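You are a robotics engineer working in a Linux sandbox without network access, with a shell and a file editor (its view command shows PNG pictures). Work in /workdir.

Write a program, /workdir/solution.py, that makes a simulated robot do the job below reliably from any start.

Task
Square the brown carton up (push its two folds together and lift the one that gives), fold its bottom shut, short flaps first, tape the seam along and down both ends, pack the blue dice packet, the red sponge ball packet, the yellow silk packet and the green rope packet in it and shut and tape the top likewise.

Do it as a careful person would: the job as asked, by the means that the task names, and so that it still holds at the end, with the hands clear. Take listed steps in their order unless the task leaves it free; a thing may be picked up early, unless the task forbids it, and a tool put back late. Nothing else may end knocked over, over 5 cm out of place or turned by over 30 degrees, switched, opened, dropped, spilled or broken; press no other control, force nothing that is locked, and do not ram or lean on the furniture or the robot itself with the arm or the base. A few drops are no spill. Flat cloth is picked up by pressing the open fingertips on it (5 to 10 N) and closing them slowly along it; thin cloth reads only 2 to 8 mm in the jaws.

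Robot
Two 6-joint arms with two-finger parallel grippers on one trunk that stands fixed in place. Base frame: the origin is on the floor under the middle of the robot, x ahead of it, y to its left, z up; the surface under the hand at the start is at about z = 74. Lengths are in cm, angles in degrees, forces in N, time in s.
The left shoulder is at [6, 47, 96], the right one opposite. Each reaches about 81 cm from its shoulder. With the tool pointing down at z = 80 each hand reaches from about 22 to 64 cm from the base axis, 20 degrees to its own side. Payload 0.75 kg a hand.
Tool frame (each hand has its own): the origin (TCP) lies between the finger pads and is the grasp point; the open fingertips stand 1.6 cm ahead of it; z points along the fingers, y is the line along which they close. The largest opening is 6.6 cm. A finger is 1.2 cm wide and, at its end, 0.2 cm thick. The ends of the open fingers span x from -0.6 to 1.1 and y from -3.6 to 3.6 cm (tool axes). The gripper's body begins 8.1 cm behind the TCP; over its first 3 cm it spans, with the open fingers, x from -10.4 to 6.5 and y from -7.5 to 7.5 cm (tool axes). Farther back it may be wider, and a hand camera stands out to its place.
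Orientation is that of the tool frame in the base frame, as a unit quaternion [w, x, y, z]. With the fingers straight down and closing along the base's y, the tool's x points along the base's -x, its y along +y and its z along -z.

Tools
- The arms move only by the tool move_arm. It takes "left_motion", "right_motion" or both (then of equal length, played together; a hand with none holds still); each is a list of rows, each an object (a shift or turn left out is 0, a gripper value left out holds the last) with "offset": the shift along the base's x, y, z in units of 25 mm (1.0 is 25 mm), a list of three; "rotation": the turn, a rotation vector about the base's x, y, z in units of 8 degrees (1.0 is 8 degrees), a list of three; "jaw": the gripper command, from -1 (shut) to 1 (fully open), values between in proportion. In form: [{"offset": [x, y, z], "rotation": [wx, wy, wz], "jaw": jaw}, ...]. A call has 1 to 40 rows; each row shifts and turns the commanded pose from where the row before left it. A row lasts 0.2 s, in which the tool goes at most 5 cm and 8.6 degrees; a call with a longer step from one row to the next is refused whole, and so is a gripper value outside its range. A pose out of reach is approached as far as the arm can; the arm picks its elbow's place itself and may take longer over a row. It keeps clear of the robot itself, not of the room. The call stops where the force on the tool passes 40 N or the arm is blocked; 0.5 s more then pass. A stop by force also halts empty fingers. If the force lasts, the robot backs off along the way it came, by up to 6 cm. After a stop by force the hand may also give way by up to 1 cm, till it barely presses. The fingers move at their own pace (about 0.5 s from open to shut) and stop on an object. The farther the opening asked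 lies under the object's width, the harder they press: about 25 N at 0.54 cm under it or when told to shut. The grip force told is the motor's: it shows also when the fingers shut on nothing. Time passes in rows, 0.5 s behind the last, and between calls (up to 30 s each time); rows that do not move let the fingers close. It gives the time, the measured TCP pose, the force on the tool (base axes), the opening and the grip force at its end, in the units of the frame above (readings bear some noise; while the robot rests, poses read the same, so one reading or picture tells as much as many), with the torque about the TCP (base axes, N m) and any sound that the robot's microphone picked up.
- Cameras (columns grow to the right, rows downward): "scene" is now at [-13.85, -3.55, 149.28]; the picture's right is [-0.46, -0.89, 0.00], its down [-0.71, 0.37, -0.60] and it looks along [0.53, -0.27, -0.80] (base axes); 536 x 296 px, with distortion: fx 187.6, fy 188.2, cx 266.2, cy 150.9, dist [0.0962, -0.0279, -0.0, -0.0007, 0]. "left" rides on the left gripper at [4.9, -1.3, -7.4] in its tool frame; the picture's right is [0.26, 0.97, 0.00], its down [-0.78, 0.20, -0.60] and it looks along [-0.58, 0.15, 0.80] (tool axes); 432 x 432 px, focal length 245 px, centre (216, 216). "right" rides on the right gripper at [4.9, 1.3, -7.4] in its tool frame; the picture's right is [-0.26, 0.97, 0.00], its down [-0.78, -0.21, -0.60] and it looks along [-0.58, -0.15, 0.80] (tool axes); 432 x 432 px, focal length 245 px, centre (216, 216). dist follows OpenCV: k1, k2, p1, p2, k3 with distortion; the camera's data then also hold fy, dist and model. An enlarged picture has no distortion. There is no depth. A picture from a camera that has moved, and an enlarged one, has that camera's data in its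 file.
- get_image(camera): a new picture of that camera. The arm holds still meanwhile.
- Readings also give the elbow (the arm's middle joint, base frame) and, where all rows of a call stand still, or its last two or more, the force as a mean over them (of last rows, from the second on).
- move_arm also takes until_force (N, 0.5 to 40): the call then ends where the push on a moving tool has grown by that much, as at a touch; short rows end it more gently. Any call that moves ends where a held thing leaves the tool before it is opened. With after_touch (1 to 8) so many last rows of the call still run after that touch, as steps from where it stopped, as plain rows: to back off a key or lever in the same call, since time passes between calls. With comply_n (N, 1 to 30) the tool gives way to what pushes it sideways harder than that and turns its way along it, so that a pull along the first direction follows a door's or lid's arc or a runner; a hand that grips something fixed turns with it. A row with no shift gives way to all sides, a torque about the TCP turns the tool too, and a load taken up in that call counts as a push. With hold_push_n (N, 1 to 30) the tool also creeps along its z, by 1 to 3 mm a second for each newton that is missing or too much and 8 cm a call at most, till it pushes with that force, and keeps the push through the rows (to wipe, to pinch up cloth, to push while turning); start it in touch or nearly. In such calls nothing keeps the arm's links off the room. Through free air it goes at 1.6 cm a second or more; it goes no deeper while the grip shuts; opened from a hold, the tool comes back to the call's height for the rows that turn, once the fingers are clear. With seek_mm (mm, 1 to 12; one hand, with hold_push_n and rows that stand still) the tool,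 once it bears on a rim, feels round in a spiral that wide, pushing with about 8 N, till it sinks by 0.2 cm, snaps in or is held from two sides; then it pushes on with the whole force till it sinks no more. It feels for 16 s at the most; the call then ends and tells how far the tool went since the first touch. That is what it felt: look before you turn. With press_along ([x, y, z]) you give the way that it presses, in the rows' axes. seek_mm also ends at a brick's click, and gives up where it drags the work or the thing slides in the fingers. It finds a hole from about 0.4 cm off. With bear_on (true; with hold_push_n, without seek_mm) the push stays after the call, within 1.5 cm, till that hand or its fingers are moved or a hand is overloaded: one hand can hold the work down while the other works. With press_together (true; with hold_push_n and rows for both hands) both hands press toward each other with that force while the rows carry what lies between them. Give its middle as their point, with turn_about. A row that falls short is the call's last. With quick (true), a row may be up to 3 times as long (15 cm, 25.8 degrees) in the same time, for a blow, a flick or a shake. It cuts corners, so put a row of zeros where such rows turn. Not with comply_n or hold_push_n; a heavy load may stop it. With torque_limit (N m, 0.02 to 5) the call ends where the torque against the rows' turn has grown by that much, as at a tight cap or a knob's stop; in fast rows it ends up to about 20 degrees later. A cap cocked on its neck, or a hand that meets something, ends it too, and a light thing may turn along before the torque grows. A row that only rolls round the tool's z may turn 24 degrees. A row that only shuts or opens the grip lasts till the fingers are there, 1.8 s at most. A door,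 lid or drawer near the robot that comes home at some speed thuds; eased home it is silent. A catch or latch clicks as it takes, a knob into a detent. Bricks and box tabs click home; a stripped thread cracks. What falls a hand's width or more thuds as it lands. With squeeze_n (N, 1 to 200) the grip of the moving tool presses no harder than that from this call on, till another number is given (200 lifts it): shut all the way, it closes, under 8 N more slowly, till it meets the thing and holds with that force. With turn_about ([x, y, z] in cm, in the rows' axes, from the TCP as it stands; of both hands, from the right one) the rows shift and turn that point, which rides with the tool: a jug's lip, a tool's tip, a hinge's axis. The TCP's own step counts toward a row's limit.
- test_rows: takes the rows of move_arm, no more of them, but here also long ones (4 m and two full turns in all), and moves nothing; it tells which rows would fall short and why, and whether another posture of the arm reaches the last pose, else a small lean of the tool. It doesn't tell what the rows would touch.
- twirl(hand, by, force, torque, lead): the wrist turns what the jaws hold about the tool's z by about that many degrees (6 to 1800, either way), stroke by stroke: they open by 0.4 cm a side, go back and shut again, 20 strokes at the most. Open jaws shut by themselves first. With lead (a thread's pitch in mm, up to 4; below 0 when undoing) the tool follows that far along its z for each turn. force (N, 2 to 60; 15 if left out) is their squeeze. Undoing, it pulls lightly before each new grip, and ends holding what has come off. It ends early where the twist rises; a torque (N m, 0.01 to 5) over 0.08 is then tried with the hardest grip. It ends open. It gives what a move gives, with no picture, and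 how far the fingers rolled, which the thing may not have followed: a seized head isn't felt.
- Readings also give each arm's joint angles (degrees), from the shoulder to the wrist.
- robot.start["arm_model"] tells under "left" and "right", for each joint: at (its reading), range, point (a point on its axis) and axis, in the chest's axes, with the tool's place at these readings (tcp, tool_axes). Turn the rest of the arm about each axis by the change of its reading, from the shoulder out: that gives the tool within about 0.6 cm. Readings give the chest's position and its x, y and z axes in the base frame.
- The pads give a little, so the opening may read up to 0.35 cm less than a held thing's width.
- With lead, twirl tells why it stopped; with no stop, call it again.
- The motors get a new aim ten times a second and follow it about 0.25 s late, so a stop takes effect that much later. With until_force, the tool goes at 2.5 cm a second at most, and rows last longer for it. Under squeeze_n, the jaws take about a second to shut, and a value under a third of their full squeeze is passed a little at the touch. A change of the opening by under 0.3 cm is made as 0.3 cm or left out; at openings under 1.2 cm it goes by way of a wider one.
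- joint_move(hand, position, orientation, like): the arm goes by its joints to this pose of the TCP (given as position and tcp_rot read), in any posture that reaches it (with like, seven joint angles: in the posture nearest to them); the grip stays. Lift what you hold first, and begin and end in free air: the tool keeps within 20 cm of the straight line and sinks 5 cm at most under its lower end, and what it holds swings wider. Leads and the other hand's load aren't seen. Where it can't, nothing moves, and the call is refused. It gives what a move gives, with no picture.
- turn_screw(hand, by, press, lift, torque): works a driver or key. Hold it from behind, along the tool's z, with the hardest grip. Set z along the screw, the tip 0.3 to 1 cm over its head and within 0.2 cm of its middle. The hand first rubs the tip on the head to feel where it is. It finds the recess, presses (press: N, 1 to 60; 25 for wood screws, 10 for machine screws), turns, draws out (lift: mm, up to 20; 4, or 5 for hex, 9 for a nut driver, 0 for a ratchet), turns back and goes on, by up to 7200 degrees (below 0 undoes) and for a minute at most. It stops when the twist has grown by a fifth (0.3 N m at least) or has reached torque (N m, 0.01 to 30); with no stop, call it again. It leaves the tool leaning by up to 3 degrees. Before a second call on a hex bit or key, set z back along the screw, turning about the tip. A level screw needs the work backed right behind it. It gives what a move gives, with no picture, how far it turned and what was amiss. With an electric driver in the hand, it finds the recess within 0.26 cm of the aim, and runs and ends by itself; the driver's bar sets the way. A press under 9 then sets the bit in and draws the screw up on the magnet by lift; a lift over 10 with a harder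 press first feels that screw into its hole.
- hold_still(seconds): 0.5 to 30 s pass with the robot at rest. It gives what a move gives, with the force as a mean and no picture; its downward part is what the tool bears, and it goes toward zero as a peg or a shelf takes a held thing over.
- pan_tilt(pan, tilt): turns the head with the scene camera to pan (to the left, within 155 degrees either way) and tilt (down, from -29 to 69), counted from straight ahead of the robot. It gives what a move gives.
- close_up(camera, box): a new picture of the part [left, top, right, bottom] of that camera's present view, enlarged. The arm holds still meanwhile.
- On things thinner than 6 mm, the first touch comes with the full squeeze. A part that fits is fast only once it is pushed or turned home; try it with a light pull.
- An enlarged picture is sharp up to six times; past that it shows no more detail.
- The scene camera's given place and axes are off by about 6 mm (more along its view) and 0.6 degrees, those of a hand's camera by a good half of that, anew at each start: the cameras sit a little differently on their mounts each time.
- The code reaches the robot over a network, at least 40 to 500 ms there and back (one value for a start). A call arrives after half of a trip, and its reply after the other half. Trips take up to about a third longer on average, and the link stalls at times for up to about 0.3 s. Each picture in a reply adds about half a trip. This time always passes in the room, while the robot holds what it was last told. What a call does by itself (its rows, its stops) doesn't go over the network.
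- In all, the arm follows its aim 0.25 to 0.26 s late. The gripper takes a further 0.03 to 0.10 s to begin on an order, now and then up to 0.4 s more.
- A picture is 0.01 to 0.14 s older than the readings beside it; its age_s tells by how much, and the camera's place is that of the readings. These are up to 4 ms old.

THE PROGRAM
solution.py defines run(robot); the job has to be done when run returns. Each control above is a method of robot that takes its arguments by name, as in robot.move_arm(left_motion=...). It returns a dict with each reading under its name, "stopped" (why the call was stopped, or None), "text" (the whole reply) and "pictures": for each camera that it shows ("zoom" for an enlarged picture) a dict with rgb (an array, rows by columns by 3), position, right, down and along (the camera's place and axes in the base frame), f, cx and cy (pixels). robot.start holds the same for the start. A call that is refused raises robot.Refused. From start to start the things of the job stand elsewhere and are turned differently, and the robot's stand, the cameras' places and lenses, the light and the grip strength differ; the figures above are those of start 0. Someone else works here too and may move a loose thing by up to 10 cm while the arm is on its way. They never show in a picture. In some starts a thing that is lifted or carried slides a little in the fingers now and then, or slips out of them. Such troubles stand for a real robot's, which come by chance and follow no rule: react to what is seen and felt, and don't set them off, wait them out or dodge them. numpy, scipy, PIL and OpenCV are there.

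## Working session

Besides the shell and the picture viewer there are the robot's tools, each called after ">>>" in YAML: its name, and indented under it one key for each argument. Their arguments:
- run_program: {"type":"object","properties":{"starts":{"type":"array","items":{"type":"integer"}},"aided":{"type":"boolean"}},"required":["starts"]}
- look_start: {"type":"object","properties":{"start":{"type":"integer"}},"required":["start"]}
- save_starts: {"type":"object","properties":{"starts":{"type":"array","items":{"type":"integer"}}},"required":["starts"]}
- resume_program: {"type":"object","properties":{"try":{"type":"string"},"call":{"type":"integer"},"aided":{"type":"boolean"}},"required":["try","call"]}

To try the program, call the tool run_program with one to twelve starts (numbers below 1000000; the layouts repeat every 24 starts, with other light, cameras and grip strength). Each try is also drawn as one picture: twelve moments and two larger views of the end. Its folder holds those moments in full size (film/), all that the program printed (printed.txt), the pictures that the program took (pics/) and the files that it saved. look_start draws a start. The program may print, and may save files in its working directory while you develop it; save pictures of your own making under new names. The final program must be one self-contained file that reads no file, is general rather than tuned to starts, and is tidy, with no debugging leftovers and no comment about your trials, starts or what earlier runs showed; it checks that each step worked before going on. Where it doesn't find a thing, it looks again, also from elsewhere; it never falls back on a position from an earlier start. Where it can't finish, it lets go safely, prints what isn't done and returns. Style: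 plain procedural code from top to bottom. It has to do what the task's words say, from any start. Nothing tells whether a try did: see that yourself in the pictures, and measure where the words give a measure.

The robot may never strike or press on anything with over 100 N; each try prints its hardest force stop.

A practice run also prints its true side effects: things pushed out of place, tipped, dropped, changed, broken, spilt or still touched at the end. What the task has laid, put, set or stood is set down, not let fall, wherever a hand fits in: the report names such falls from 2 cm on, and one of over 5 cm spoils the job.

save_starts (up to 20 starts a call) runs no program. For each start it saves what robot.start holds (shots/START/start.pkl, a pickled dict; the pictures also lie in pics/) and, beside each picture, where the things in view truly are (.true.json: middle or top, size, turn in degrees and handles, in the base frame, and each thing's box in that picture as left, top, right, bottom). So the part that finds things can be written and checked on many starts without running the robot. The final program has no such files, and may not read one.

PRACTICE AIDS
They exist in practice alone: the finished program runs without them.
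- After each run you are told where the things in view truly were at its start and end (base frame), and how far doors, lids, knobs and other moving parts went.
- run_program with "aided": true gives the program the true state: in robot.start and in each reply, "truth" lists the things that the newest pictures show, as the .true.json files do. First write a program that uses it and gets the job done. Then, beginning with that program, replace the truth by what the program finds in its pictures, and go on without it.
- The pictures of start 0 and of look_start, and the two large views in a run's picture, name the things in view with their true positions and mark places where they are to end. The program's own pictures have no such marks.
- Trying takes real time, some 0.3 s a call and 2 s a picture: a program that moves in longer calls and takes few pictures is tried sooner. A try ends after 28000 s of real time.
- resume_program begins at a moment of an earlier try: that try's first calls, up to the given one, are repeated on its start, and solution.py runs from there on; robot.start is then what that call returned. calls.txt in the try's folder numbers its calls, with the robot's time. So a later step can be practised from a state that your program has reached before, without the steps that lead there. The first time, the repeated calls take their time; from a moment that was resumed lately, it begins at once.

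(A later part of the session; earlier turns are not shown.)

```bash
cd /workdir && cat dev/f4.py dev/drv.py dev/hooks.py dev/wp.py dev/off.py dev/tl.py
```

```text
def s_place():
    S['flat']=place_flat()
def s_square():
    p,y=S.get('flat') or insist('flat',find_flat)
    D['at']=level(p,81); M=push_folds(p,y)
    S['box']=dict(rim=level(M,81.85),yaw=wrap(y,360,-90),flaps=np.zeros(4),lying=True,skew=0); see_box()
def s_stand():
    S['work']=vec(40.5,np.clip(S['tray'][:,1].min()-10,-18.5,-13),0); D['at']=level(S['work'],86)
    stand_up(); see_box()
def s_drag0(): place_box(ACROSS,3)
def s_short(): fold_short_flaps()
def s_turn1(): place_box(AWAY,3)
def s_cal(): calibrate()
def s_survey(): survey()
def s_room(): make_room()
STEPS=['cal','survey','room','place','square','stand','drag0','short','turn1']
def run(robot):
    if robot.start['time_s']>0: name=autoresume(robot)
    else: begin(robot); name=STEPS[0]
    try:
        for k in range(STEPS.index(name),len(STEPS)):
            n=STEPS[k]
            if n!=name: stage(n)
            if n==STOP: return
            D['stage']=n; D['dbg']=DBGS.get(n,0); globals()['s_'+n]()
        stage('end')
    except Trouble as e: log('TROUBLE',e)


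# ================================================================ DEV
import re, pickle, builtins, time, sys, glob, traceback
np.set_printoptions(precision=1, suppress=True, linewidth=200)
_log = open('log.txt', 'w')
D = {'n': 0, 'T': {}, 'pics': []}
def log(*a):
    builtins.print(f"[{D['n']}]", *a, file=_log, flush=True)
def _truth(r):
    for t in r.get('truth') or []: D['T'][t['name']] = t
def call(name, **args):
    r = getattr(S['robot'], name)(**args)
    D['n'] += 1
    if 'left_position' in r: S['reply'] = r
    _truth(r)
    if name in ('close_up', 'get_image'):
        f = sys._getframe(1); st = []
        while f and len(st) < 5: st.append(f.f_code.co_name); f = f.f_back
        pic = list(r['pictures'].values())[0]
        rec = dict(n=D['n'], by=st, tag=D.get('tag'), stage=D.get('stage'), cam=args['camera'], pic={k: v for k, v in pic.items()}, T={k: dict(v) for k, v in D['T'].items()},
                   seen=[t['name'] for t in r.get('truth') or []], reply={k: v for k, v in S['reply'].items() if k not in ('pictures', 'truth', 'arm_model')},
                   S={k: v for k, v in S.items() if k not in ('robot', 'reply', 'scene', 'back', 'sights', 'heard')})
        pickle.dump(rec, open(f"p{D['n']:04d}.pkl", 'wb'))
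    elif 'text' in r:
        extra = [l for l in r['text'].split('\n') if l and not l.startswith(('time_s', 'left_', 'right_', 'chest', 'head', 'left joints', 'right joints', 'stops so far', 'stopped in'))]
        ex = ' / '.join(extra)
        if r.get('stopped') and 'until_force' not in args: log('  STOP', re.sub(r'the force on the tool passed its limit|\(the readings.*', '', str(r['stopped']))[11:90], sys._getframe(2).f_code.co_name, sys._getframe(3).f_code.co_name)
        ex = re.sub(r'hand out of reach, approached as far as the arm can: |\(1 is at the shoulder\)', '', ex)
        if ex and ('short by' in ex or 'heard' in ex or D.get('verbose')): log('  >>', ex[:160])
    return r
def show(tag='', hands=HANDS):
    r = S['reply']; s = f"{tag} t={r['time_s']}"
    for h in hands:
        p, R = pose(h); cp, cR = aim(h)
        s += f" | {h[0]} p{p} e{p-cp} a{norm(rotvec(R@cR.T)):.1f} F{vec(*r[h+'_wrist_force'])} g{gap(h)}"
    log(s)
def ck(name):
    pickle.dump(({k: v for k, v in S.items() if k not in ('robot', 'reply')}, dict({k: D[k] for k in ('n', 'T')}, where=[S['reply'][h + '_position'] for h in HANDS], time=S['reply']['time_s'])), open(f'ck_{name}.pkl', 'wb'))
    log(f'#### ck {name} t={S["reply"]["time_s"]}')
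def resume(robot, run, name):
    s, d = pickle.load(open(glob.glob(f'/workdir/runs/{run:03d}_*/ck_{name}.pkl')[0], 'rb'))
    S.update(dict(crept=set())); S.update(s); D.update(d); S['robot'] = robot; S['reply'] = robot.start; _truth(robot.start)
def ang():
    o = [''.join(w[0] for w in n.split()[2:]) + f"={t['now']:.0f}" for n, t in sorted(D['T'].items()) if 'now' in t]
    c = D['T'].get('brown carton')
    log('     A', ' '.join(o), *([c['centre'], c['yaw'], c['tilt']] if c else []))
def tr(*names):
    for n, t in D['T'].items():
        if any(k in n for k in names): log('     T', n.replace('brown carton', 'bc'), t.get('centre', t.get('top')), *[f'{k}={t[k]}' for k in ('yaw', 'tilt', 'now') if k in t])
_call0 = call
def call(name, **args):
    old = {k: vec(*t['centre']) for k, t in D['T'].items() if 'centre' in t}
    r = _call0(name, **args)
    for t in r.get('truth') or []:
        n = t['name']
        if n in old and n in D.get('seen', ()) and ('packet' in n or n in ('brown carton', 'red tape gun', 'stock tray', 'carton leaflet')):
            d = norm(vec(*t['centre']) - old[n]); near = min(norm(pose(h)[0] - old[n]) for h in HANDS)
            held = n == 'brown carton' or gap('right') < 5 or gap('left') < 5
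            if d > 1.0 and (not held or n in ('stock tray', 'carton leaflet')): log('  MOVED', n, old[n], t['centre'], f'hand {near:.0f}', [f.name for f in traceback.extract_stack()[-5:-1]])
    D['seen'] = [t['name'] for t in r.get('truth') or []]
    return r
def traced(name, after=None):
    f = globals()[name]
    def g(*a, **k):
        r = f(*a, **k)
        if after: after(r, *a, **k)
        else: log(name, r if r is not None else '')
        return r
    globals()[name] = g
def _cmp(name, r, t, period, fix=None):
    if r is None: log(name, 'NOT FOUND'); return
    if t is None: log(name, r[0], f'{r[1]:.0f}'); return
    c = vec(*t['centre']) + (fix(t) if fix else 0)
    log(name, r[0], f'{r[1]:.0f}', 'err', (r[0] - c)[:2], f"{wrap(r[1] - t['yaw'], period):.0f}")
traced('find_flat', lambda r: _cmp('flat', r, D['T'].get('brown carton'), 360, lambda t: heading(t['yaw']) * 7.5))
traced('find_gun', lambda r: _cmp('gun', r, D['T'].get('red tape gun'), 360))
traced('find_packet', lambda r, n, *a: _cmp(n, r, ([t for k, t in D['T'].items() if k.startswith(n) and 'packet' in k] or [None])[0], 180))
traced('fit_errors', lambda r, v: log('cal', r[0], f'{r[1]:.2f}'))
traced('touch_down', lambda r, h, *a: log('touch', h, r, f'tip z {min((pose(h)[0] + FINGERS[[0,1,2,3,8,9,10,11]] * vec(1, gap(h) / 6.6 + .03, 1) @ pose(h)[1].T)[:, 2]):.2f}'))
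def stage(name):
    D['stage'] = name; ck(name)

def DBG(tag, *a, half=22, at=None):
    if not D.get('dbg'): return
    show(f'{tag} {a if a else ""}')
    if D['dbg'] > 1:
        c = D['T'].get('brown carton'); P = at if at is not None else D.get('at', vec(40, -18, 82))
        look_at(P, half)
    ang()

def autoresume(robot):
    best = None
    for f in glob.glob('/workdir/runs/*/ck_*.pkl'):
        d, name = f.rsplit('/', 1); name = name[3:-4]
        if int(d.split('/')[-1][:3]) < 55: continue
        l = [l for l in open(d + '/log.txt') if f'#### ck {name} t=' in l]
        if not l: continue
        dt = abs(float(l[-1].split(' t=')[1]) - robot.start['time_s'])
        if dt > 8: continue
        s, dd = pickle.load(open(f, 'rb'))
        e = sum(norm(vec(*w) - robot.start[h + '_position']) for h, w in zip(HANDS, dd.get('where', [s['aim'][h][0] for h in HANDS]))) + 0.1 * dt
        if best is None or e < best[0]: best = (e, s, dd, d, name)
    e, s, dd, d, name = best
    S.update(crept=set()); S.update(s); D.update(dd); S['robot'] = robot; S['reply'] = robot.start; _truth(robot.start); log(d[14:], name, f'{e:.2f}')
    return name

def true_box():
    T = D['T']; a = vec(*T['brown carton']['centre']); c = T['brown carton']; b = S['box']
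    P = {n[13:]: t for n, t in T.items() if n.startswith('brown carton ') and n in D['seen']}
    yaw = wrap(c['yaw'], 180, b['yaw']); u = heading(yaw); w = np.cross(Z, u)
    bw = [t['now'] for n, t in P.items() if n == 'back wall'] + [180 - t['now'] for n, t in P.items() if n in ('left wall', 'right wall')]
    back = [vec(*P['back wall']['centre'])] if 'back wall' in P else [vec(*t['pivot']) for n, t in P.items() if n.startswith('back') and 'flap' in n and not b.get('lying')]
    skew = b.get('skew', 0)
    if back:
        m = (a + back[0]) / 2; d = back[0] - a
        skew = -wrap(bearing(d) - yaw - 90, 180) if not b.get('lying') else np.degrees(np.arctan2(d @ u, d[2]))
    else: m = a + w * 7.65 * np.sign((b['rim'] - a) @ w)
    flaps = b['flaps'].copy()
    if not b.get('lying'):
        for n, t in P.items():
            d = vec(*t.get('centre', m)) - m
            if 'flap' in n and ('bottom' in n) == (b['rim'][2] > 88):
                k = (0 if d @ u > 0 else 1) if n.split()[0] in ('left', 'right') else (2 if d @ w > 0 else 3)
                flaps[k] = t['now']
    return dict(rim=level(m, b['rim'][2]), yaw=yaw, skew=skew, flaps=flaps, wall=180 - bw[0] if bw else 90, tilt=c['tilt'], z=m[2])
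def _see_truth():
    b = S['box']; look_at(level(b['rim'], b['rim'][2] - 3), 22); t = true_box()
    log('box', t['rim'], f"{t['yaw']:.0f}", t['flaps'], f"skew {t['skew']:.0f} tilt {t['tilt']} z {t['z']:.1f}")
    b.update(rim=t['rim'], yaw=t['yaw'], flaps=t['flaps'], skew=t['skew'])
if 'see_box' not in globals(): see_box = _see_truth
exec(open('/workdir/dev/off.py').read())
from lay import truth
S['reply']={h+'_joint angles':[0,0,0,0,0,50,0] for h in HANDS}
def lp(place,yaw,angle=112,r=4.2,t=42):
    n=heading(yaw); spot=level(place,91.3)-n*11.2+rot(np.cross(Z,n),angle)@(Z*r-n*.3)
    return tool_at(spot,tilted(n,t),finger_front(0))
for s in range(24):
    T=truth(s); t=T.get('stock tray')
    if not t: print(s,'no tray'); continue
    tray=outline(vec(*t['centre']),t['yaw'],(-t['size'][0]/2,t['size'][0]/2),(-t['size'][1]/2,t['size'][1]/2))
    edge=30 if s in (2,5,7,9,10,11,12,18) else 20
    def pen(c):
        p,a=c; o=outline(p,a,(-11.4,11.4),(-7.8,7.8))
        return np.maximum([2-clearance(tray,p,a,(11.4,7.8)),strain('left',*lp(p,a)),edge+1-o[:,0].min()],0).sum()+.02*norm(p-vec(40.5,-14,0))+.01*abs(a+86)
    C=[(vec(x,y,0),a) for x in range(36,45) for y in range(-26,-11) for a in range(-96,-65,6)]
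    b=min(C,key=pen)
    def pen2(c):
        p,a=c
        return np.maximum([2.5-clearance(tray,p,a,(11.4,7.8))],0).sum()+.02*norm(p-vec(40.5,-13,0))
    b2=min([(vec(40.5,y,0),-10) for y in range(-26,-11)],key=pen2)
    k=tray[:,1].argmin()
    print(s,edge,'tray',t['centre'][:2],t['yaw'],'corner',tray[k,:2].round(),'across',b[0][:2],b[1],'pen %.1f'%pen(b),'away y',b2[0][1])
# offline helpers
import sys,glob,pickle,os,io
sys.path.insert(0,'/workdir/dev')
for _f in sorted(glob.glob('/workdir/src/*.py')): exec(compile(open(_f).read(),_f,'exec'))
np.set_printoptions(precision=2,suppress=True,linewidth=200)
from PIL import Image
def recs(d,**flt):
    out=[]
    for f in sorted(glob.glob(f'/workdir/runs/{d}/p[0-9]*.pkl')):
        r=pickle.load(open(f,'rb')); r['dir']=f.split('/')[-2]
        if all((v in r[k] if k=='by' else r.get(k)==v) for k,v in flt.items()): out.append(r)
    return out
def use(r):
    S.update(r['S']); S['reply']=r['reply']
    return camera(r['pic'],S['lens']) if r['cam']=='scene' else r['pic']
def tile(ims,cols,out='/workdir/view/a.png',scale=1):
    h=max(i.shape[0] for i in ims); w=max(i.shape[1] for i in ims); rows=-(-len(ims)//cols)
    M=np.zeros((rows*h,cols*w,3),np.uint8)
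    for k,i in enumerate(ims):
        if i.ndim==2: i=np.repeat(i[...,None],3,2)
        M[k//cols*h:k//cols*h+i.shape[0],k%cols*w:k%cols*w+i.shape[1]]=np.clip(i,0,255)
    if scale!=1: M=cv2.resize(M,None,fx=scale,fy=scale,interpolation=cv2.INTER_AREA if scale<1 else cv2.INTER_CUBIC)
    Image.fromarray(M).save(out)
def line(im,cam,P,col=(0,255,0),closed=False,k=1):
    uv=project(cam,np.array(P))*k+(k-1)/2
    cv2.polylines(im,[np.round(uv*16).astype(np.int32)],closed,col,1,cv2.LINE_AA,4)
def text(im,s,col=(255,255,0),at=(3,12)):
    cv2.putText(im,str(s),at,cv2.FONT_HERSHEY_SIMPLEX,.42,col,1,cv2.LINE_AA)

def offcal(R):
    global look_at
    keep=look_at; views=[]
    for r in R:
        h=r['tag'] if r['tag'] in HANDS else None
        if 'sight' in r['by']: h=min(HANDS,key=lambda h:abs(r['reply'][h+'_position'][2]-89))
        if h:
            cam=use(r); look_at=lambda *a:cam; views.append(sight(h))
    look_at=keep
    return fit_errors(views)
import sys
exec(open('/workdir/dev/off.py').read())
# usage: tl.py run first last cols [scale]
R=[r for r in recs(sys.argv[1]) if int(sys.argv[2])<=r['n']<=int(sys.argv[3])]
ims=[]
for r in R:
    im=r['pic']['rgb'].copy(); text(im,f"{r['dir']} {r['n']} {r['by'][1] if len(r['by'])>1 else ''} {r['by'][2] if len(r['by'])>2 else ''}"); ims.append(im)
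tile(ims,int(sys.argv[4]),scale=float(sys.argv[5]) if len(sys.argv)>5 else 1)
print(len(ims), ims[0].shape)
```

```bash
cd /workdir && cat dev/steps.py dev/lib0.py
```

```text
def look(P=None,half=20):
    zoom(S['M'] if P is None else P,half); ang()
def turnbox(goal,yaw):
    M,u,w=boxpose()
    R=tilted(u,0); g=M-w*7.6+Z*6.2
    travel(right=(g+Z*7,R,0.2),left=(V(30,15,108),tilted(az(-55),30))); settle(right=(g+Z*4,R)); shift(right=-Z*4,step=1,tag=None); move(right=(None,None,-1),still=4,tag=None)
    a=yaw-np.degrees(np.arctan2(u[1],u[0]))
    way=[(M+(goal-M)*k+rot(Z,a*k)@(g-M)+Z*(1.2 if k<1 else 0),rot(Z,a*k)@R) for k in np.linspace(0,1,8)]
    move(right=way,step=1.5,still=2,tag=None); move(right=(None,None,0),still=3,tag=None); shift(right=Z*7,tag=None); look()
def tuck(gap=1.2):
    for s in (1,-1):
        M,u,w=boxpose(); R=tilted(w,10); H=M+s*u*10.6
        travel(right=(tipat(H+Z*9,R),R,1)); settle(right=(tipat(H+Z*3,R),R))
        shift(right=-Z*6.6,step=.8,tag=None)
        move(right=(None,None,gap/3.3-1),still=6,tag=None)
        move(right=(None,None,.6),still=2,tag=None); shift(right=Z*12,step=1.5,tag=None); look()
def longflaps():
    M,u,w=boxpose(); print(M)
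    def at(s,x,z):
        R=tilted(az(-75),48) if s>0 else tilted(w,45)
        return (tipat(M+Z*(.2+z)+s*w*(7.6-x),R),R,-1)
    print([ik('left',*at(1,x,z)[:2])[1] for x,z in ((0,5),(5,0))])
    travel(left=at(1,-4,11),right=at(-1,-4,12)); move(left=at(1,-2.5,5),right=at(-1,-2.5,5),tag=None)
    settle(left=at(1,-2,5)[:2],right=at(-1,-2,5)[:2]); look()
    P=[(-1,5),(0,5),(.8,5),(1.6,5),(2.4,4.9),(3.1,4.5),(3.7,3.8),(4.2,3),(4.6,2),(4.8,1),(4.8,.2),(4.8,-.3)]
    track2({h:[at(s,*p) for p in P] for h,s in (('left',1),('right',-1))},cap=6,gain=.6,tag='w',each=lambda k: look() if k%2 else None,step=.7,turn=3)
    wait(3); look()
    shift(left=Z*4+w*4,right=Z*4-w*4,step=1.5,tag=None); shift(left=Z*5+V(-4,6,0),right=Z*8-w*6,tag=None); wait(2); look()
def takegun(tilt=5,gxp=-5.2,deep=0.7):
    g=S['T']['red tape gun']; G=V(*g['centre']); RG=rot(Z,g['yaw']); gx=RG[:,0]
    Hd=G+RG@V(gxp,-1.8,0)
    for extra in range(0,20,2):
        R=tilted(rot(Z,extra)@gx,tilt,180); q=ik('right',Hd,R)[0]
        if 90<q[5]<171: break
    print('extra',extra,q); S['gsign']=-1
    P=Hd-Z*deep
    travel(right=(P+Z*14,R,.6),n=10); head(G+Z*5)
    settle(right=(P+Z*5,R)); shift(right=-Z*5,step=1)
    jaw('right',-1,6); print('grip',S['r']['right_finger_force']); zoom(Hd,14); gunin()
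    S['gunhome']=(P,R)
    shift(right=Z*8,step=1,still=3); zoom(Hd+Z*5,16); gunin()
    shift(right=Z*14,step=2,still=3); zoom(Hd+Z*15,16); gunin()

def shutlong(s0=-3):
    M,u,w=boxpose(); print(M)
    def at(s,x,z):
        R=tilted(az(-78),52) if s>0 else tilted(w,48)
        return (tipat(M+u*s0+Z*(.2+z)+s*w*(7.6-x),R),R,-1)
    travel(left=at(1,-4,11),right=at(-1,-4,12)); move(left=at(1,-2.5,5),right=at(-1,-2.5,5),tag=None)
    settle(left=at(1,-2,5)[:2],right=at(-1,-2,5)[:2])
    P=[(-1,5),(0,5),(.8,5),(1.6,5),(2.4,4.9),(3.1,4.5),(3.7,3.8),(4.2,3),(4.5,2),(4.5,1),(4.5,.2),(4.5,-.3)]
    track2({h:[at(s,*p) for p in P] for h,s in (('left',1),('right',-1))},cap=6,gain=.6,step=.7,turn=3)
    wait(1); look(); M,u,w=boxpose()
    shift(left=Z*4+w*1.5,step=1,tag=None); shift(left=Z*4,tag=None); settle(left=at(1,7.2,7)[:2]); look()
    track2({'left':[at(1,*p) for p in ((7.2,5),(7.4,4),(7.9,3),(8.3,2),(8.6,1),(8.7,.3))]},cap=5,gain=.6,tag='h',step=.6)
    shift(left=-Z*2,step=.4,still=2); look()
    shift(right=Z*4-w*1,step=1,tag=None); shift(right=Z*6-w*8,tag=None); look()
def carrygun(t,goal):
    R0=S['cmd']['right'][1]; P=V(38,-46,102)
    Rv=tilted(az(np.degrees(np.arctan2(R0[1,2],R0[0,2]))),0,180)
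    move(right=(P,Rv),step=2,turn=5,tag=None)
    q=joints('right')[5]
    move(right=[(P,Rv@rot(Z,-a)) for a in np.linspace(0,q+90,8)],turn=8,tag=None); head(V(42,-35,95)); gunin()
    travel(right=gp(goal,5,t),step=2,turn=5,tag='v'); zoom(V(48,-32,100),22); gunin()
def roll(way,t,each=None,gain=.6,cap=3):
    """way: (roller centre, lean, push, mask)"""
    for k,(c,th,push,mask) in enumerate(way):
        p,R=gp(c,th,t)
        r=move(right=(p+push+S['bias'],R),step=.5,turn=2.5,tag=None)
        q,Q=pose('right'); e=(p+push-q)*mask
        print(f"[{S['n']}] th{th:.0f} err{q-p} rot{rotvec(Q@R.T)} b{S['bias']} F{force('right')} g{r['right_finger_gap']} d{ik('right',q,Q)[1]:.0f}",(r['stopped'] or '')[:40],'REACH' if 'out of reach' in r['text'] else '')
        S['bias']=np.clip(S['bias']+gain*e,-cap,cap)
        if each: each(k)
def rel():
    M,u,w=boxpose(); c=gunpose()[0]-M; p,R=pose('right'); e=p+R@S['gun'][0]-M
    print('     rel u,w,z',V(c@u,c@w,c[2]),'est',V(e@u,e@w,e[2]))
def ease(h):
    move(**{h:pose(h)},step=1,tag=None)
def shutlong2(s0=1,s1=-4.5,a=-62,tilt=50):
    M,u,w=boxpose(); print(M)
    def at(s,x,z):
        R=tilted(az(-78),52) if s>0 else tilted(w,48)
        return (tipat(M+u*s0+Z*(.2+z)+s*w*(7.6-x),R),R,-1)
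    travel(left=at(1,-4,11),right=at(-1,-4,12)); move(left=at(1,-2.5,5),right=at(-1,-2.5,5),tag=None)
    settle(left=at(1,-2,5)[:2],right=at(-1,-2,5)[:2])
    P=[(-1,5),(0,5),(.8,5),(1.6,5),(2.4,4.9),(3.1,4.5),(3.7,3.8),(4.2,3),(4.5,2),(4.5,1),(4.5,.2),(4.5,-.3)]
    track2({h:[at(s,*p) for p in P] for h,s in (('left',1),('right',-1))},cap=6,gain=.6,step=.7,turn=3)
    wait(1); look(); M,u,w=boxpose()
    shift(left=Z*4+w*1.5,step=1,tag=None); shift(left=Z*4,tag=None)
    R=tilted(az(a),tilt)
    def hold(z): return (tipat(M+u*s1+Z*(.2+z),R,under(0)),R,1)
    print('ikL',ik('left',*hold(0)[:2]))
    travel(left=hold(8)); settle(left=hold(6.5)[:2]); look()
    track2({'left':[hold(z) for z in (5,4,3,2,1,.3)]},cap=5,gain=.6,tag='h',step=.6)
    shift(left=-Z*2,step=.4,still=2); look()
    shift(right=Z*4-w*1,step=1,tag=None); shift(right=Z*6-w*8,tag=None); look()
def gunback():
    P,R=S['gunhome']; W=V(38,-46,104)
    Rv=tilted(az(np.degrees(np.arctan2(R[1,2],R[0,2]))),0,180)
    q=ik('right',W,Rv)[0][5]
    travel(right=(W,Rv@rot(Z,-(q+90))),step=2,turn=5,n=8)
    move(right=[(W,Rv@rot(Z,-a)) for a in np.linspace(q+90,0,8)],turn=8,tag='w'); head(P+Z*8); zoom(P+V(8,0,10),22); gunin()
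    gx=unit(R[:,0]*V(1,1,0))
    way=[(P+gx*20*(1-cosd(b))+Z*(20*sind(b)+.5),R) for b in (55,45,36,27,18,9)]
    move(right=way[0],step=2,tag=None); move(right=way[1:4],step=1); zoom(P+V(8,0,5),20)
    move(right=way[4:]+[(P,R)],step=1,still=2); zoom(P+V(8,0,5),20)
    jaw('right',.7,3); ease('right'); shift(right=Z*14,step=2); zoom(P+V(8,0,5),20); tr('gun')
def flip(push=6):
    M,u,w=boxpose(); B=M*V(1,1,0)+Z*84.8
    def at(s,roll,tilt,dz,out=0,B=B):
        R=tilted(-s*w,tilt,roll*s); return (tipat(B+Z*dz+s*w*(7.85+out),R),R,1)
    HS=(('left',1),('right',-1))
    travel(**{h:at(s,180,55,16,5) for h,s in HS},n=10)
    move(**{h:at(s,180,66,0,3) for h,s in HS},step=2,tag='pre'); settle(**{h:at(s,180,66,0,1.5)[:2] for h,s in HS}); look(B,26)
    shift(left=-w*2,right=w*2,step=.5,still=2); look(B,26)
    def rel(way):
        return {h:[(S['cmd'][h][0]+at(s,*p)[0]-at(s,*way[0])[0],at(s,*p)[1]@at(s,*way[0])[1].T@S['cmd'][h][1]) for p in way[1:]] for h,s in HS}
    kw=dict(hold_push_n=push,press_together=True)
    move(**rel([(180,66,0),(180,66,0)]),still=6,**kw); look(B,26)
    move(**rel([(180,66,0),(180,78,5),(180,90,9)]),step=1,turn=4,**kw); look(B+Z*5,26)
    move(**rel([(180,90,9),(225,90,9),(270,90,9)]),turn=7,**kw); look(B+Z*5,26)
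    move(**rel([(270,90,9),(315,90,9),(360,90,7)]),turn=7,**kw); look(B+Z*5,26)
    move(**rel([(0,90,7),(0,80,2),(0,74,-2)]),step=1,turn=4,**kw); look(B,26)
    move(**rel([(0,74,-2),(0,74,-4)]),step=.5,still=2,**kw); look(B,26)
    shift(left=w*5,right=-w*5,step=.7); shift(left=w*3+Z*16,right=-w*3+Z*16,step=2); look(B,26)
def boxpose():
    T=S['T']; a=V(*T['brown carton']['centre']); b=V(*T['brown carton back wall']['centre'])
    y=T['brown carton']['yaw']; y=(y+135)%180-135; u=az(y)
    return (a+b)/2+Z*5.05,u,np.cross(Z,u)
def flare(top=58):
    M,u,w=boxpose(); print(M,u)
    def at(s,a,k,up=0):
        R=tilted(az(-80),40) if s>0 else tilted(w,42)
        E=M+Z*.1+s*w*(7.65+7.4*sind(a))+Z*(7.4*cosd(a)+up)
        return (tipat(E,R,under(k)),R,-1)
    HS=(('left',1),('right',-1))
    travel(**{h:at(s,-5,3,4) for h,s in HS}); settle(**{h:at(s,-8,3,.6)[:2] for h,s in HS}); look(M,20)
    track2({h:[at(s,a,3) for a in np.linspace(0,top,8)] for h,s in HS},gain=.6,tag='f',each=lambda k: look(M,20) if k%3==1 else None,step=.7)
    for h,s in HS: ease(h)
    shift(left=Z*7,right=Z*7,step=1.5,tag=None); shift(left=Z*5+w*12,right=Z*8-w*8,tag=None); look(M,20)
def dragbox(goal,yaw):
    M,u,w=boxpose()
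    R=tilted(w,0); g=M-u*11.2+Z*5.9
    travel(right=(g+Z*7,R,0.2)); settle(right=(g+Z*4,R)); shift(right=-Z*4,step=1,tag=None); move(right=(None,None,-1),still=4,tag=None)
    a=yaw-np.degrees(np.arctan2(u[1],u[0]))
    way=[(M+(goal-M)*k+rot(Z,a*k)@(g-M)+Z*(.8 if k<1 else 0),rot(Z,a*k)@R) for k in np.linspace(0,1,8)]
    move(right=way,step=1.5,still=2,tag=None); move(right=(None,None,0),still=3,tag=None); shift(right=Z*7,tag=None); look(goal)
PK={'blue dice packet':(-1,1),'red sponge ball packet':(1,-1),'yellow silk packet':(-1,-1),'green rope packet':(1,1)}
def fetch(name,spot,yaw):
    t=S['T'][name]; c=V(*t['centre']); L,W,H=t['size']
    a=(t['yaw']+135)%180-135; R=tilted(az(a),25); P=c+Z*(H/2-.4)
    travel(left=(P+Z*10,R,1)); settle(left=(P+Z*4,R)); shift(left=-Z*4,step=1,tag=None); jaw('left',-1,4)
    R2=tilted(az(yaw),25); Q=spot*V(1,1,0)+Z*(74+H-.3)
    shift(left=Z*9,step=2,tag=None); travel(left=(Q+Z*8,R2)); settle(left=(Q+Z*3,R2)); shift(left=-Z*3,step=.7,still=1); zoom(Q,12); tr(name)
    jaw('left',(W+1.5)/3.3-1,2); shift(left=Z*8,step=2,tag=None); travel(left=(V(36,24,95),tilted(az(-45),20))); zoom(Q,12); tr(name)
def put(name,lean=14):
    t=S['T'][name]; c=V(*t['centre']); L,W,H=t['size']; M,u,w=boxpose(); su,sw=PK[name]
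    a=(t['yaw']+90)%180-90; R=tilted(az(a),0); P=c+Z*(H/2-.3)
    travel(right=(P+Z*20,R,1)); move(right=(P+Z*6,R),tag=None); settle(right=(P+Z*4,R)); shift(right=-Z*4,step=1,tag=None); jaw('right',-1,4)
    shift(right=Z*20,step=2,tag=None)
    R2=rot(u,sw*lean)@tilted(-su*u,0); Q=M*V(1,1,0)+u*su*4.3+w*sw*3.1+Z*(74.75+H+.5)
    print('ik',ik('right',Q,R2))
    travel(right=(Q+Z*19,R2),n=8); settle(right=(Q+Z*9,R2)); zoom(M,20)
    shift(right=-Z*9,step=1,still=2); zoom(M,20); ang(); tr(name)
    jaw('right',(W+1.0)/3.3-1,2); shift(right=Z*19,step=1.5,tag=None); pic('right'); ang(); tr('packet')
import numpy as np, json, pickle
from scipy.spatial.transform import Rotation as Rot
np.set_printoptions(precision=1, suppress=True, linewidth=200)
S = {}
def V(*a): return np.array(a, float)
def unit(v): v=np.asarray(v,float); return v/np.linalg.norm(v)
def rot(axis, deg): return Rot.from_rotvec(unit(axis)*np.radians(deg)).as_matrix()
def quat2R(q): return Rot.from_quat([q[1],q[2],q[3],q[0]]).as_matrix()
def R2quat(R): q=Rot.from_matrix(R).as_quat(); return [float(q[3]),float(q[0]),float(q[1]),float(q[2])]
def rotvec(R): return np.degrees(Rot.from_matrix(R).as_rotvec())
def frame(z, y=None, x=None):
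    z=unit(z)
    if y is not None:
        y=np.asarray(y,float); y=unit(y-z*(y@z)); return np.column_stack([np.cross(y,z),y,z])
    x=np.asarray(x,float); x=unit(x-z*(x@z)); return np.column_stack([x,np.cross(z,x),z])
DOWN=frame([0,0,-1],y=[0,1,0])
_dat=open('dat.jsonl','w')
def init(robot):
    S['robot']=robot; S['r']=robot.start; S['T']={}; S['n']=0
    note(robot.start)
    S['cmd']={h:pose(h) for h in ('left','right')}
def note(r):
    if 'left_position' in r: S['r']=r
    for t in r.get('truth') or []: S['T'][t['name']]=t
    return r
def pose(h): return np.array(S['r'][h+'_position'],float), quat2R(S['r'][h+'_tcp_rot'])
def force(h): return np.array(S['r'][h+'_wrist_force'],float)
def show(tag='',hands=('left','right')):
    r=S['r']; s=f"[{S['n']}] {tag} t={r['time_s']}"
    for h in hands:
        p,R=pose(h); cp,cR=S['cmd'][h]
        s+=f" | {h[0]} p{p} e{p-cp} a{np.linalg.norm(rotvec(R@cR.T)):.1f} F{force(h)} g{r[h+'_finger_gap']}"
    if r.get('stopped'): s+=' STOP '+str(r['stopped'])[11:62]
    print(s)
def rows_for(start, wps, counts):
    rows=[]; p0,R0=start
    for (p1,R1,jaw),n in zip(wps,counts):
        d=(p1-p0)/n/2.5; w=rotvec(R1@R0.T)/n/8
        for i in range(n):
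            row={'offset':[float(v) for v in d],'rotation':[float(v) for v in w]}
            if jaw is not None: row['jaw']=float(jaw)
            rows.append(row)
        p0,R0=p1,R1
    return rows
def move(left=None, right=None, step=3.0, turn=7.0, still=0, tag='', **kw):
    """each hand: a waypoint (p,R[,jaw]) or a list of them"""
    plan={}
    for h,w in (('left',left),('right',right)):
        if w is None: continue
        if isinstance(w,tuple): w=[w]
        p0,R0=S['cmd'][h]; out=[]
        for x in w:
            p=p0 if x[0] is None else np.array(x[0],float); R=R0 if len(x)<2 or x[1] is None else x[1]
            out.append((p,R,x[2] if len(x)>2 else None)); p0,R0=p,R
        plan[h]=out
    m=max(len(w) for w in plan.values())
    counts=[1]*m
    for h,w in plan.items():
        while len(w)<m: w.append(w[-1])
        p0,R0=S['cmd'][h]
        for i,(p,R,j) in enumerate(w):
            counts[i]=max(counts[i],int(np.ceil(np.linalg.norm(p-p0)/step-1e-6)),int(np.ceil(np.linalg.norm(rotvec(R@R0.T))/turn-1e-6))); p0,R0=p,R
    rows={h:rows_for(S['cmd'][h],w,counts)+[{'offset':[0,0,0]}]*still for h,w in plan.items()}
    N=sum(counts)+still
    for a in range(0,N,40):
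        r=note(S['robot'].move_arm(**{h+'_motion':x[a:a+40] for h,x in rows.items()},**kw)); S['n']+=1
        if r['stopped']: break
    for h,w in plan.items():
        S['cmd'][h]=pose(h) if r['stopped'] or h+' hand out of reach' in r['text'] else (w[-1][0],w[-1][1])
    for h in plan:
        if not r['stopped'] and 'out of reach' not in r['text']: _dat.write(json.dumps([h,list(map(float,S['cmd'][h][0])),S['cmd'][h][1].tolist(),r[h+'_joint angles'],r[h+'_position'],r[h+'_tcp_rot'],r[h+'_wrist_force'],r[h+'_torque']],default=lambda a:a.tolist())+'\n'); _dat.flush()
    if tag is not None: show(tag,list(plan))
    extra=[l for l in r['text'].split('\n') if not l.startswith(('time_s','left_','right_','chest','head','left joints','right joints','stops so far','stopped in'))]
    if extra: print(f"     >>[{S['n']}]",' / '.join(extra)[:200])
    return r
def jaw(h, v, rows=3, **kw):
    return move(**{h:(None,None,v)}, still=rows, tag=f'jaw {h} {v}', **kw)
def pic(cam):
    S['n']+=1
    return note(S['robot'].get_image(camera=cam))['pictures'][cam]
def project(c,P):
    d=np.asarray(P,float)-c['position']; z=d@c['along']
    x=(d@c['right'])/z; y=(d@c['down'])/z
    if 'dist' in c:
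        k1,k2,p1,p2,k3=c['dist']; r2=x*x+y*y; g=1+k1*r2+k2*r2*r2+k3*r2**3
        x,y=x*g+2*p1*x*y+p2*(r2+2*x*x), y*g+p1*(r2+2*y*y)+2*p2*x*y
    return np.stack([c['cx']+c['f']*x, c['cy']+c.get('fy',c['f'])*y],-1)
def head(P):
    d=np.asarray(P,float)-V(-13,0,149.5)
    S['n']+=2
    note(S['robot'].pan_tilt(pan=float(np.degrees(np.arctan2(d[1],d[0]))),tilt=float(np.degrees(np.arctan2(-d[2],np.hypot(d[0],d[1]))))))
    S['scene']=note(S['robot'].get_image(camera='scene'))['pictures']['scene']
    return S['scene']
def zoom(P,half,c=None,cam='scene'):
    c=c or S['scene']; u,v=project(c,P); w=half*c['f']/((np.asarray(P,float)-c['position'])@c['along'])
    H,W=c['rgb'].shape[:2]; wu=w*W/H
    S['n']+=1
    return note(S['robot'].close_up(camera=cam,box=[int(max(0,u-wu)),int(max(0,v-w)),int(min(W,u+wu)),int(min(H,v+w))]))['pictures']['zoom']
CAM={'left':(V(4.9,-1.3,-7.4),np.column_stack([unit([.26,.97,0]),unit([-.78,.20,-.60]),unit([-.58,.15,.80])])),
     'right':(V(4.9,1.3,-7.4),np.column_stack([unit([-.26,.97,0]),unit([-.78,-.21,-.60]),unit([-.58,-.15,.80])]))}
def tr(*names):
    for n,t in S['T'].items():
        if any(k in n for k in names):
            print('     T',n.replace('brown carton','bc'),t.get('centre',t.get('top')),*[f'{k}={t[k]}' for k in ('yaw','tilt','now') if k in t])
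Z=V(0,0,1)
def tipat(tip,R,off=(0,0,1.6)): return np.asarray(tip,float)-R@np.asarray(off,float)
def tilted(d,deg,roll=0):
    """fingers lean deg from straight down toward the level direction d; the mount (-x) is on d's side"""
    d=unit(d); z=-Z*np.cos(np.radians(deg))+d*np.sin(np.radians(deg))
    R=frame(z,y=np.cross(Z,d))
    return R@rot([0,0,1],roll) if roll else R
def ang():
    o=[]
    for n,t in sorted(S['T'].items()):
        if 'now' in t: o.append(''.join(w[0] for w in n.split()[2:])+f"={t['now']:.0f}")
    c=S['T'].get('brown carton')
    print('     A',' '.join(o), *( [c['centre'],c['yaw'],c['tilt']] if c else []))
import builtins
_log=open('log.txt','w')
def print(*a):
    builtins.print(*a,file=_log,flush=True)
SH={'left':V(6,47,96),'right':V(6,-47,96)}
def ik(h,p,R,flip=False):
    """joint angles (right-arm signs) and wrist distance"""
    w=np.asarray(p,float)-R[:,2]*19.97-SH[h]
    q0=np.degrees(np.arctan2(w[1],w[0])); r=np.hypot(w[0],w[1]); d=np.hypot(r,w[2])
    a,b=np.hypot(5.96,30),30.0; off=np.degrees(np.arctan2(5.96,30))
    dd=min(d,a+b-1e-6)
    e=np.degrees(np.arccos((dd*dd-a*a-b*b)/(2*a*b)))
    q1=np.degrees(np.arctan2(r,w[2]))-np.degrees(np.arccos((a*a+dd*dd-b*b)/(2*a*dd)))-off
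    q3=e+off
    M=(rot(Z,q0)@rot([0,1,0],q1+q3)).T@R
    q5=np.degrees(np.arccos(np.clip(M[2,2],-1,1))); q4=np.degrees(np.arctan2(M[1,2],M[0,2])); q6=np.degrees(np.arctan2(M[2,1],-M[2,0]))
    if flip: q5=-q5; q4=(q4+360)%360-180; q6=(q6+360)%360-180
    return V(q0,q1,q3,q4,q5,q6),d
def joints(h):
    q=np.array(S['r'][h+'_joint angles'])[[0,1,3,4,5,6]]
    return q*(V(-1,1,1,-1,1,-1) if h=='left' else 1)
def sind(a): return np.sin(np.radians(a))
def cosd(a): return np.cos(np.radians(a))
def face(s): return V(-0.55-0.326*s,0,1.6-0.945*s)
def touch(h,goal,n=14,step=.4):
    last=None
    for k in range(7):
        r=move(**{h:(goal,None)},step=step,until_force=n,tag=None)
        p=pose(h)[0]
        if not r['stopped']: return False
        if last is not None and np.linalg.norm(p-last)<.15: return True
        last=p
    return True
def shift(left=None,right=None,**kw):
    return move(**{h:(S['cmd'][h][0]+np.asarray(d,float),None) for h,d in (('left',left),('right',right)) if d is not None},**kw)
def ylean(d,t,xdir):
    return frame(-Z*cosd(t)+unit(d)*sind(t),x=xdir)
def ck(name):
    pickle.dump({k:v for k,v in S.items() if k not in('robot','r')},open(f'ck_{name}.pkl','wb')); print(f'#### ck {name} at call',S['n'])
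def resume(robot,run,name):
    import glob
    S.update(pickle.load(open(glob.glob(f'/workdir/runs/{run:03d}_*/ck_{name}.pkl')[0],'rb'))); S['robot']=robot; S['r']=robot.start
    if 'left_position' not in robot.start: print('no readings')
    note(robot.start)
def wait(s):
    S['n']+=1; note(S['robot'].hold_still(seconds=s))
def settle(tol=.25,tries=3,**goal):
    """goal: hand=(p,R): corrects the command until the readings are there"""
    for k in range(tries):
        fix={}
        for h,(p,R) in goal.items():
            q,Q=pose(h)
            if np.linalg.norm(p-q)>tol or np.linalg.norm(rotvec(R@Q.T))>1.5:
                fix[h]=(S['cmd'][h][0]+.8*(p-q),Rot.from_rotvec(np.radians(.8*rotvec(R@Q.T))).as_matrix()@S['cmd'][h][1])
        if not fix: return
        move(**fix,tag=None)
def goto(h,p,R,flip=False,tag='goto'):
    q,d=ik(h,p,R,flip); q=q*(V(-1,1,1,-1,1,-1) if h=='left' else 1)
    like=[float(v) for v in (q[0],q[1],0,q[2],q[3],q[4],q[5])]
    S['n']+=1
    r=note(S['robot'].joint_move(hand=h,position=[float(v) for v in p],orientation=R2quat(R),like=like))
    S['cmd'][h]=(np.array(p,float),R)
    if tag is not None: show(tag,[h]); print('     q',joints(h),'want',ik(h,p,R,flip)[0])
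    return r
def between(h,a,b,t):
    """pose part way from a to b, with the wrist's roll kept inside its range"""
    flip=joints(h)[4]<0
    (p0,R0),(p1,R1)=a,b
    p=p0+(p1-p0)*t; ax=np.cross(R0[:,2],R1[:,2]); an=np.degrees(np.arctan2(np.linalg.norm(ax),R0[:,2]@R1[:,2]))
    R=(rot(ax,an*t) if an>.01 else np.eye(3))@R0
    q=ik(h,p0,R0,flip)[0][5]*(1-t)+ik(h,p1,R1,flip)[0][5]*t
    return p,R@rot(Z,q-ik(h,p,R,flip)[0][5])
def travel(left=None,right=None,n=6,step=4,turn=8,tag=None,**kw):
    plan={}
    for h,w in (('left',left),('right',right)):
        if w is None: continue
        if isinstance(w,tuple): w=[w]
        a=S['cmd'][h]; plan[h]=[]
        for x in w:
            b=(a[0] if x[0] is None else np.asarray(x[0],float),a[1] if x[1] is None else x[1])
            plan[h]+=[between(h,a,b,(k+1)/n)+tuple(x[2:]) for k in range(n)]; a=b
    return move(**plan,step=step,turn=turn,tag=tag,**kw)
def gunpose():
    """roller centre and gun axes, from the truth and the closing axis"""
    g=S['T']['red tape gun']; G=V(*g['centre']); d=G-V(*g['handles'][0]); y=pose('right')[1][:,1]
    y=y*S.get('gsign',1); n=unit(np.cross(d,y)); e=unit(d)
    gx=rot(n,-np.degrees(np.arctan2(1.8,9.3)))@e; gy=np.cross(n,gx)
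    return G+14.1*gx-5*gy,np.column_stack([gx,gy,n])
def gunin():
    c,G=gunpose(); p,R=pose('right'); S['gun']=(R.T@(c-p),R.T@G)
    print('     G roller',c,'in tool',S['gun'][0],'gx',G[:,0].round(2).tolist(),'gz',G[:,2].round(2).tolist())
def gp(c,th,trav):
    """tool pose that puts the roller's centre at c, the handle leaning th toward the travel"""
    G=rot(np.cross(Z,trav),th)@np.column_stack([-Z,-trav,np.cross(Z,trav)])
    R=G@S['gun'][1].T
    return (c-R@S['gun'][0],R)

def under(s): return V(0.55+0.326*s,0,1.6-0.945*s)
def track(h,way,mask=V(1,1,0),gain=.7,cap=4,tag=None,each=None,**kw):
    """way: (p,R,push) ; the error along mask is fed back"""
    bias=S['cmd'][h][0]-pose(h)[0]; bias=bias*mask*.5
    for k,(p,R,push) in enumerate(way):
        r=move(**{h:(p+push+bias,R)},tag=tag,**kw)
        if r['stopped']: return False
        bias=bias+gain*(p-pose(h)[0])*mask
        if np.linalg.norm(bias)>cap: bias*=cap/np.linalg.norm(bias)
        if each: each(k)
    return True
def track2(ways,mask=V(1,1,1),gain=.7,cap=4,tag=None,each=None,**kw):
    """ways: hand -> [(p,R[,jaw])]; the error along mask is fed back"""
    bias={h:np.zeros(3) for h in ways}
    for k in range(len(next(iter(ways.values())))):
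        r=move(**{h:(w[k][0]+bias[h],)+tuple(w[k][1:]) for h,w in ways.items()},tag=None,**kw)
        if tag is not None: print(f"[{S['n']}]",tag,k,*[f"{h[0]} err{pose(h)[0]-w[k][0]} b{bias[h]} F{force(h)}" for h,w in ways.items()],(r['stopped'] or '')[:50],'REACH' if 'out of reach' in r['text'] else '')
        if r['stopped']: return False
        for h,w in ways.items():
            b=bias[h]+gain*(w[k][0]-pose(h)[0])*mask
            bias[h]=b*min(1,cap/max(1e-6,np.linalg.norm(b)))
        if each: each(k)
    return True
def az(a): return V(cosd(a),sind(a),0)
def boxpose():
    c=S['T']['brown carton']; u=az(c['yaw']); w=np.cross(Z,u); M=V(*c['centre'])
    lw=S['T']['brown carton left wall']['now']; d=u*cosd(lw)+w*sind(lw)
    return M+d*7.65+Z*5.0,u,w
```

```bash
cd /workdir && cat dev/e21.py dev/e24.py; cat dev/lay.py; ls runs | tail -15
```

```text
def run(robot):
    resume(robot,46,'gun')
    M,u,w=boxpose(); t=-u; F=M+u*11; S['M']=M
    def lk(k=0): zoom(F-u*3,13); ang(); rel()
    A=V(1,1,1); H=V(1,1,0)
    move(right=[gp(F+u*6-Z*3,3,t)],step=1.5,tag=None); settle(right=gp(F+u*3.5-Z*5,3,t)); zoom(F,13); gunin()
    S['bias']=S['cmd']['right'][0]-pose('right')[0]
    roll([(F+u*1.4-Z*5,3,u*x,A) for x in (1.0,0,-1,-2)],t); lk()
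    roll([(F+u*1.4+Z*z,3,-u*2,A) for z in (-3.5,-2,-.5)],t); lk(); ck('wall')
    roll([(F+u*x+Z*z,th,-u*p,A) for x,z,th,p in ((1.4,.6,6,1.7),(1.0,1.3,9,1.5),(.4,1.8,12,1.0),(-.2,1.9,15,.5))],t,lk)
    roll([(F+Z*1.6+t*x,15,-Z*p,H) for x,p in ((.3,.8),(.6,1.2),(1.5,1.2),(2.5,1.2),(3.5,1.2),(4.5,1.2),(5.5,1.2))],t,lambda k: lk() if k%2==0 else None)
    ck('top')
    shift(right=Z*4,step=.5); lk()
    shift(right=Z*2-w*10,step=1); lk()
    ease('left'); shift(left=Z*6,step=.7,tag=None); shift(left=w*12+Z*3,step=1.5,tag=None); lk()
def run(robot):
    resume(robot,47,'top')
    M=S['M']; _,u,w=boxpose(); t=-u; F=M+u*11; N=M-u*11.3
    def lk(k=0): zoom(M-u*4,17); ang(); rel()
    A=V(1,1,1); H=V(1,1,0)
    ease('left'); shift(left=Z*4,step=.7,tag=None)
    R=tilted(az(-75),50)
    def hold(z): return (tipat(M+w*5.5+Z*(.2+z),R,under(0)),R,-1)
    move(left=hold(4),step=1.5,tag=None); settle(left=hold(2)[:2])
    track2({'left':[hold(z) for z in (1,.3)]},cap=5,gain=.6,step=.6)
    shift(left=-Z*1.5,step=.4,still=2); lk(); ck('aside')
    for k in range(4):
        r=shift(right=t*4,step=.7,hold_push_n=4,press_along=[0,0,-1]); lk()
    print(r['text'])
    S['bias']=S['cmd']['right'][0]-pose('right')[0]; S['bias'][2]=.6
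    ck('near')
    roll([(N+t*x+Z*z,th,u*p-Z*q,m) for x,z,th,p,q,m in ((0,1.5,22,0,1.2,H),(.7,1.2,30,0,1.2,H),(1.4,.7,38,0,1.0,H),(1.8,0,46,0,.5,A),(1.4,-.4,52,.8,0,A),(1.4,-.6,56,1.6,0,A),(1.4,-1.3,58,1.8,0,A))],t,lambda k: lk() if k%2 else None)
    roll([(N+t*1.4+Z*z,58,u*1.8,A) for z in (-2,-3,-4,-5,-6)],t); lk()
    ck('down')
    shift(right=t*3,step=.7); lk(); shift(right=-w*8+Z*6,step=.7); lk(); shift(right=-w*8+Z*8,step=1); lk()
import json,glob,numpy as np
def truth(s):
    T={}
    for f in glob.glob(f'/workdir/shots/{s}/pics/*.true.json'):
        for t in json.load(open(f))['things']: T[t['name']]=t
    return T
def carton(T):
    if 'brown carton' in T:
        c=T['brown carton']; return np.array(c['centre'][:2]),c['yaw']
    t=T['brown carton back wall']; a=np.array(t['axis'][:2]); u=np.array([-a[1],a[0]]); 
    return np.array(t['centre'][:2])-15*u, np.degrees(np.arctan2(u[1],u[0]))
if __name__=='__main__':
  for s in range(24):
    T=truth(s)
    try: C,y=carton(T)
    except Exception as e: print(s,'none',list(T)); continue
    u=np.array([np.cos(np.radians(y)),np.sin(np.radians(y))]); FL=C-11*u; FR=C+26*u
    g=T.get('red tape gun',{}); tr=T.get('stock tray',{})
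    pk=[t for n,t in T.items() if 'packet' in n]
    def corners(t):
        a=np.radians(t['yaw']); x=np.array([np.cos(a),np.sin(a)]); yy=np.array([-x[1],x[0]])
        return [np.array(t['centre'][:2])+i*x*t['size'][0]/2+j*yy*t['size'][1]/2 for i in(-1,1) for j in(-1,1)]
    dp=min((FL-c)@u for t in pk for c in corners(t)) if pk else -1
    print(s,'C',C.round(),round(y),'FL',FL.round(),'dL %.0f'%np.hypot(*(FL-[6,47])),'azL %.0f'%np.degrees(np.arctan2(*(FL-[6,47])[::-1])),'FR',FR.round(),'dR %.0f'%np.hypot(*(FR-[6,-47])),'pk %.0f'%dp,'gun',np.round(g.get('centre',[0,0])[:2]),g.get('yaw'),'tray',np.round(tr.get('centre',[0,0])[:2]),tr.get('yaw'))
055_start13
055_start15
055_start19
055_start4
055_start9
056_start9
057_start9
058_start9
059_start9
060_start9
061_start9
062_start9
063_start9
064_start9
065_start9
```

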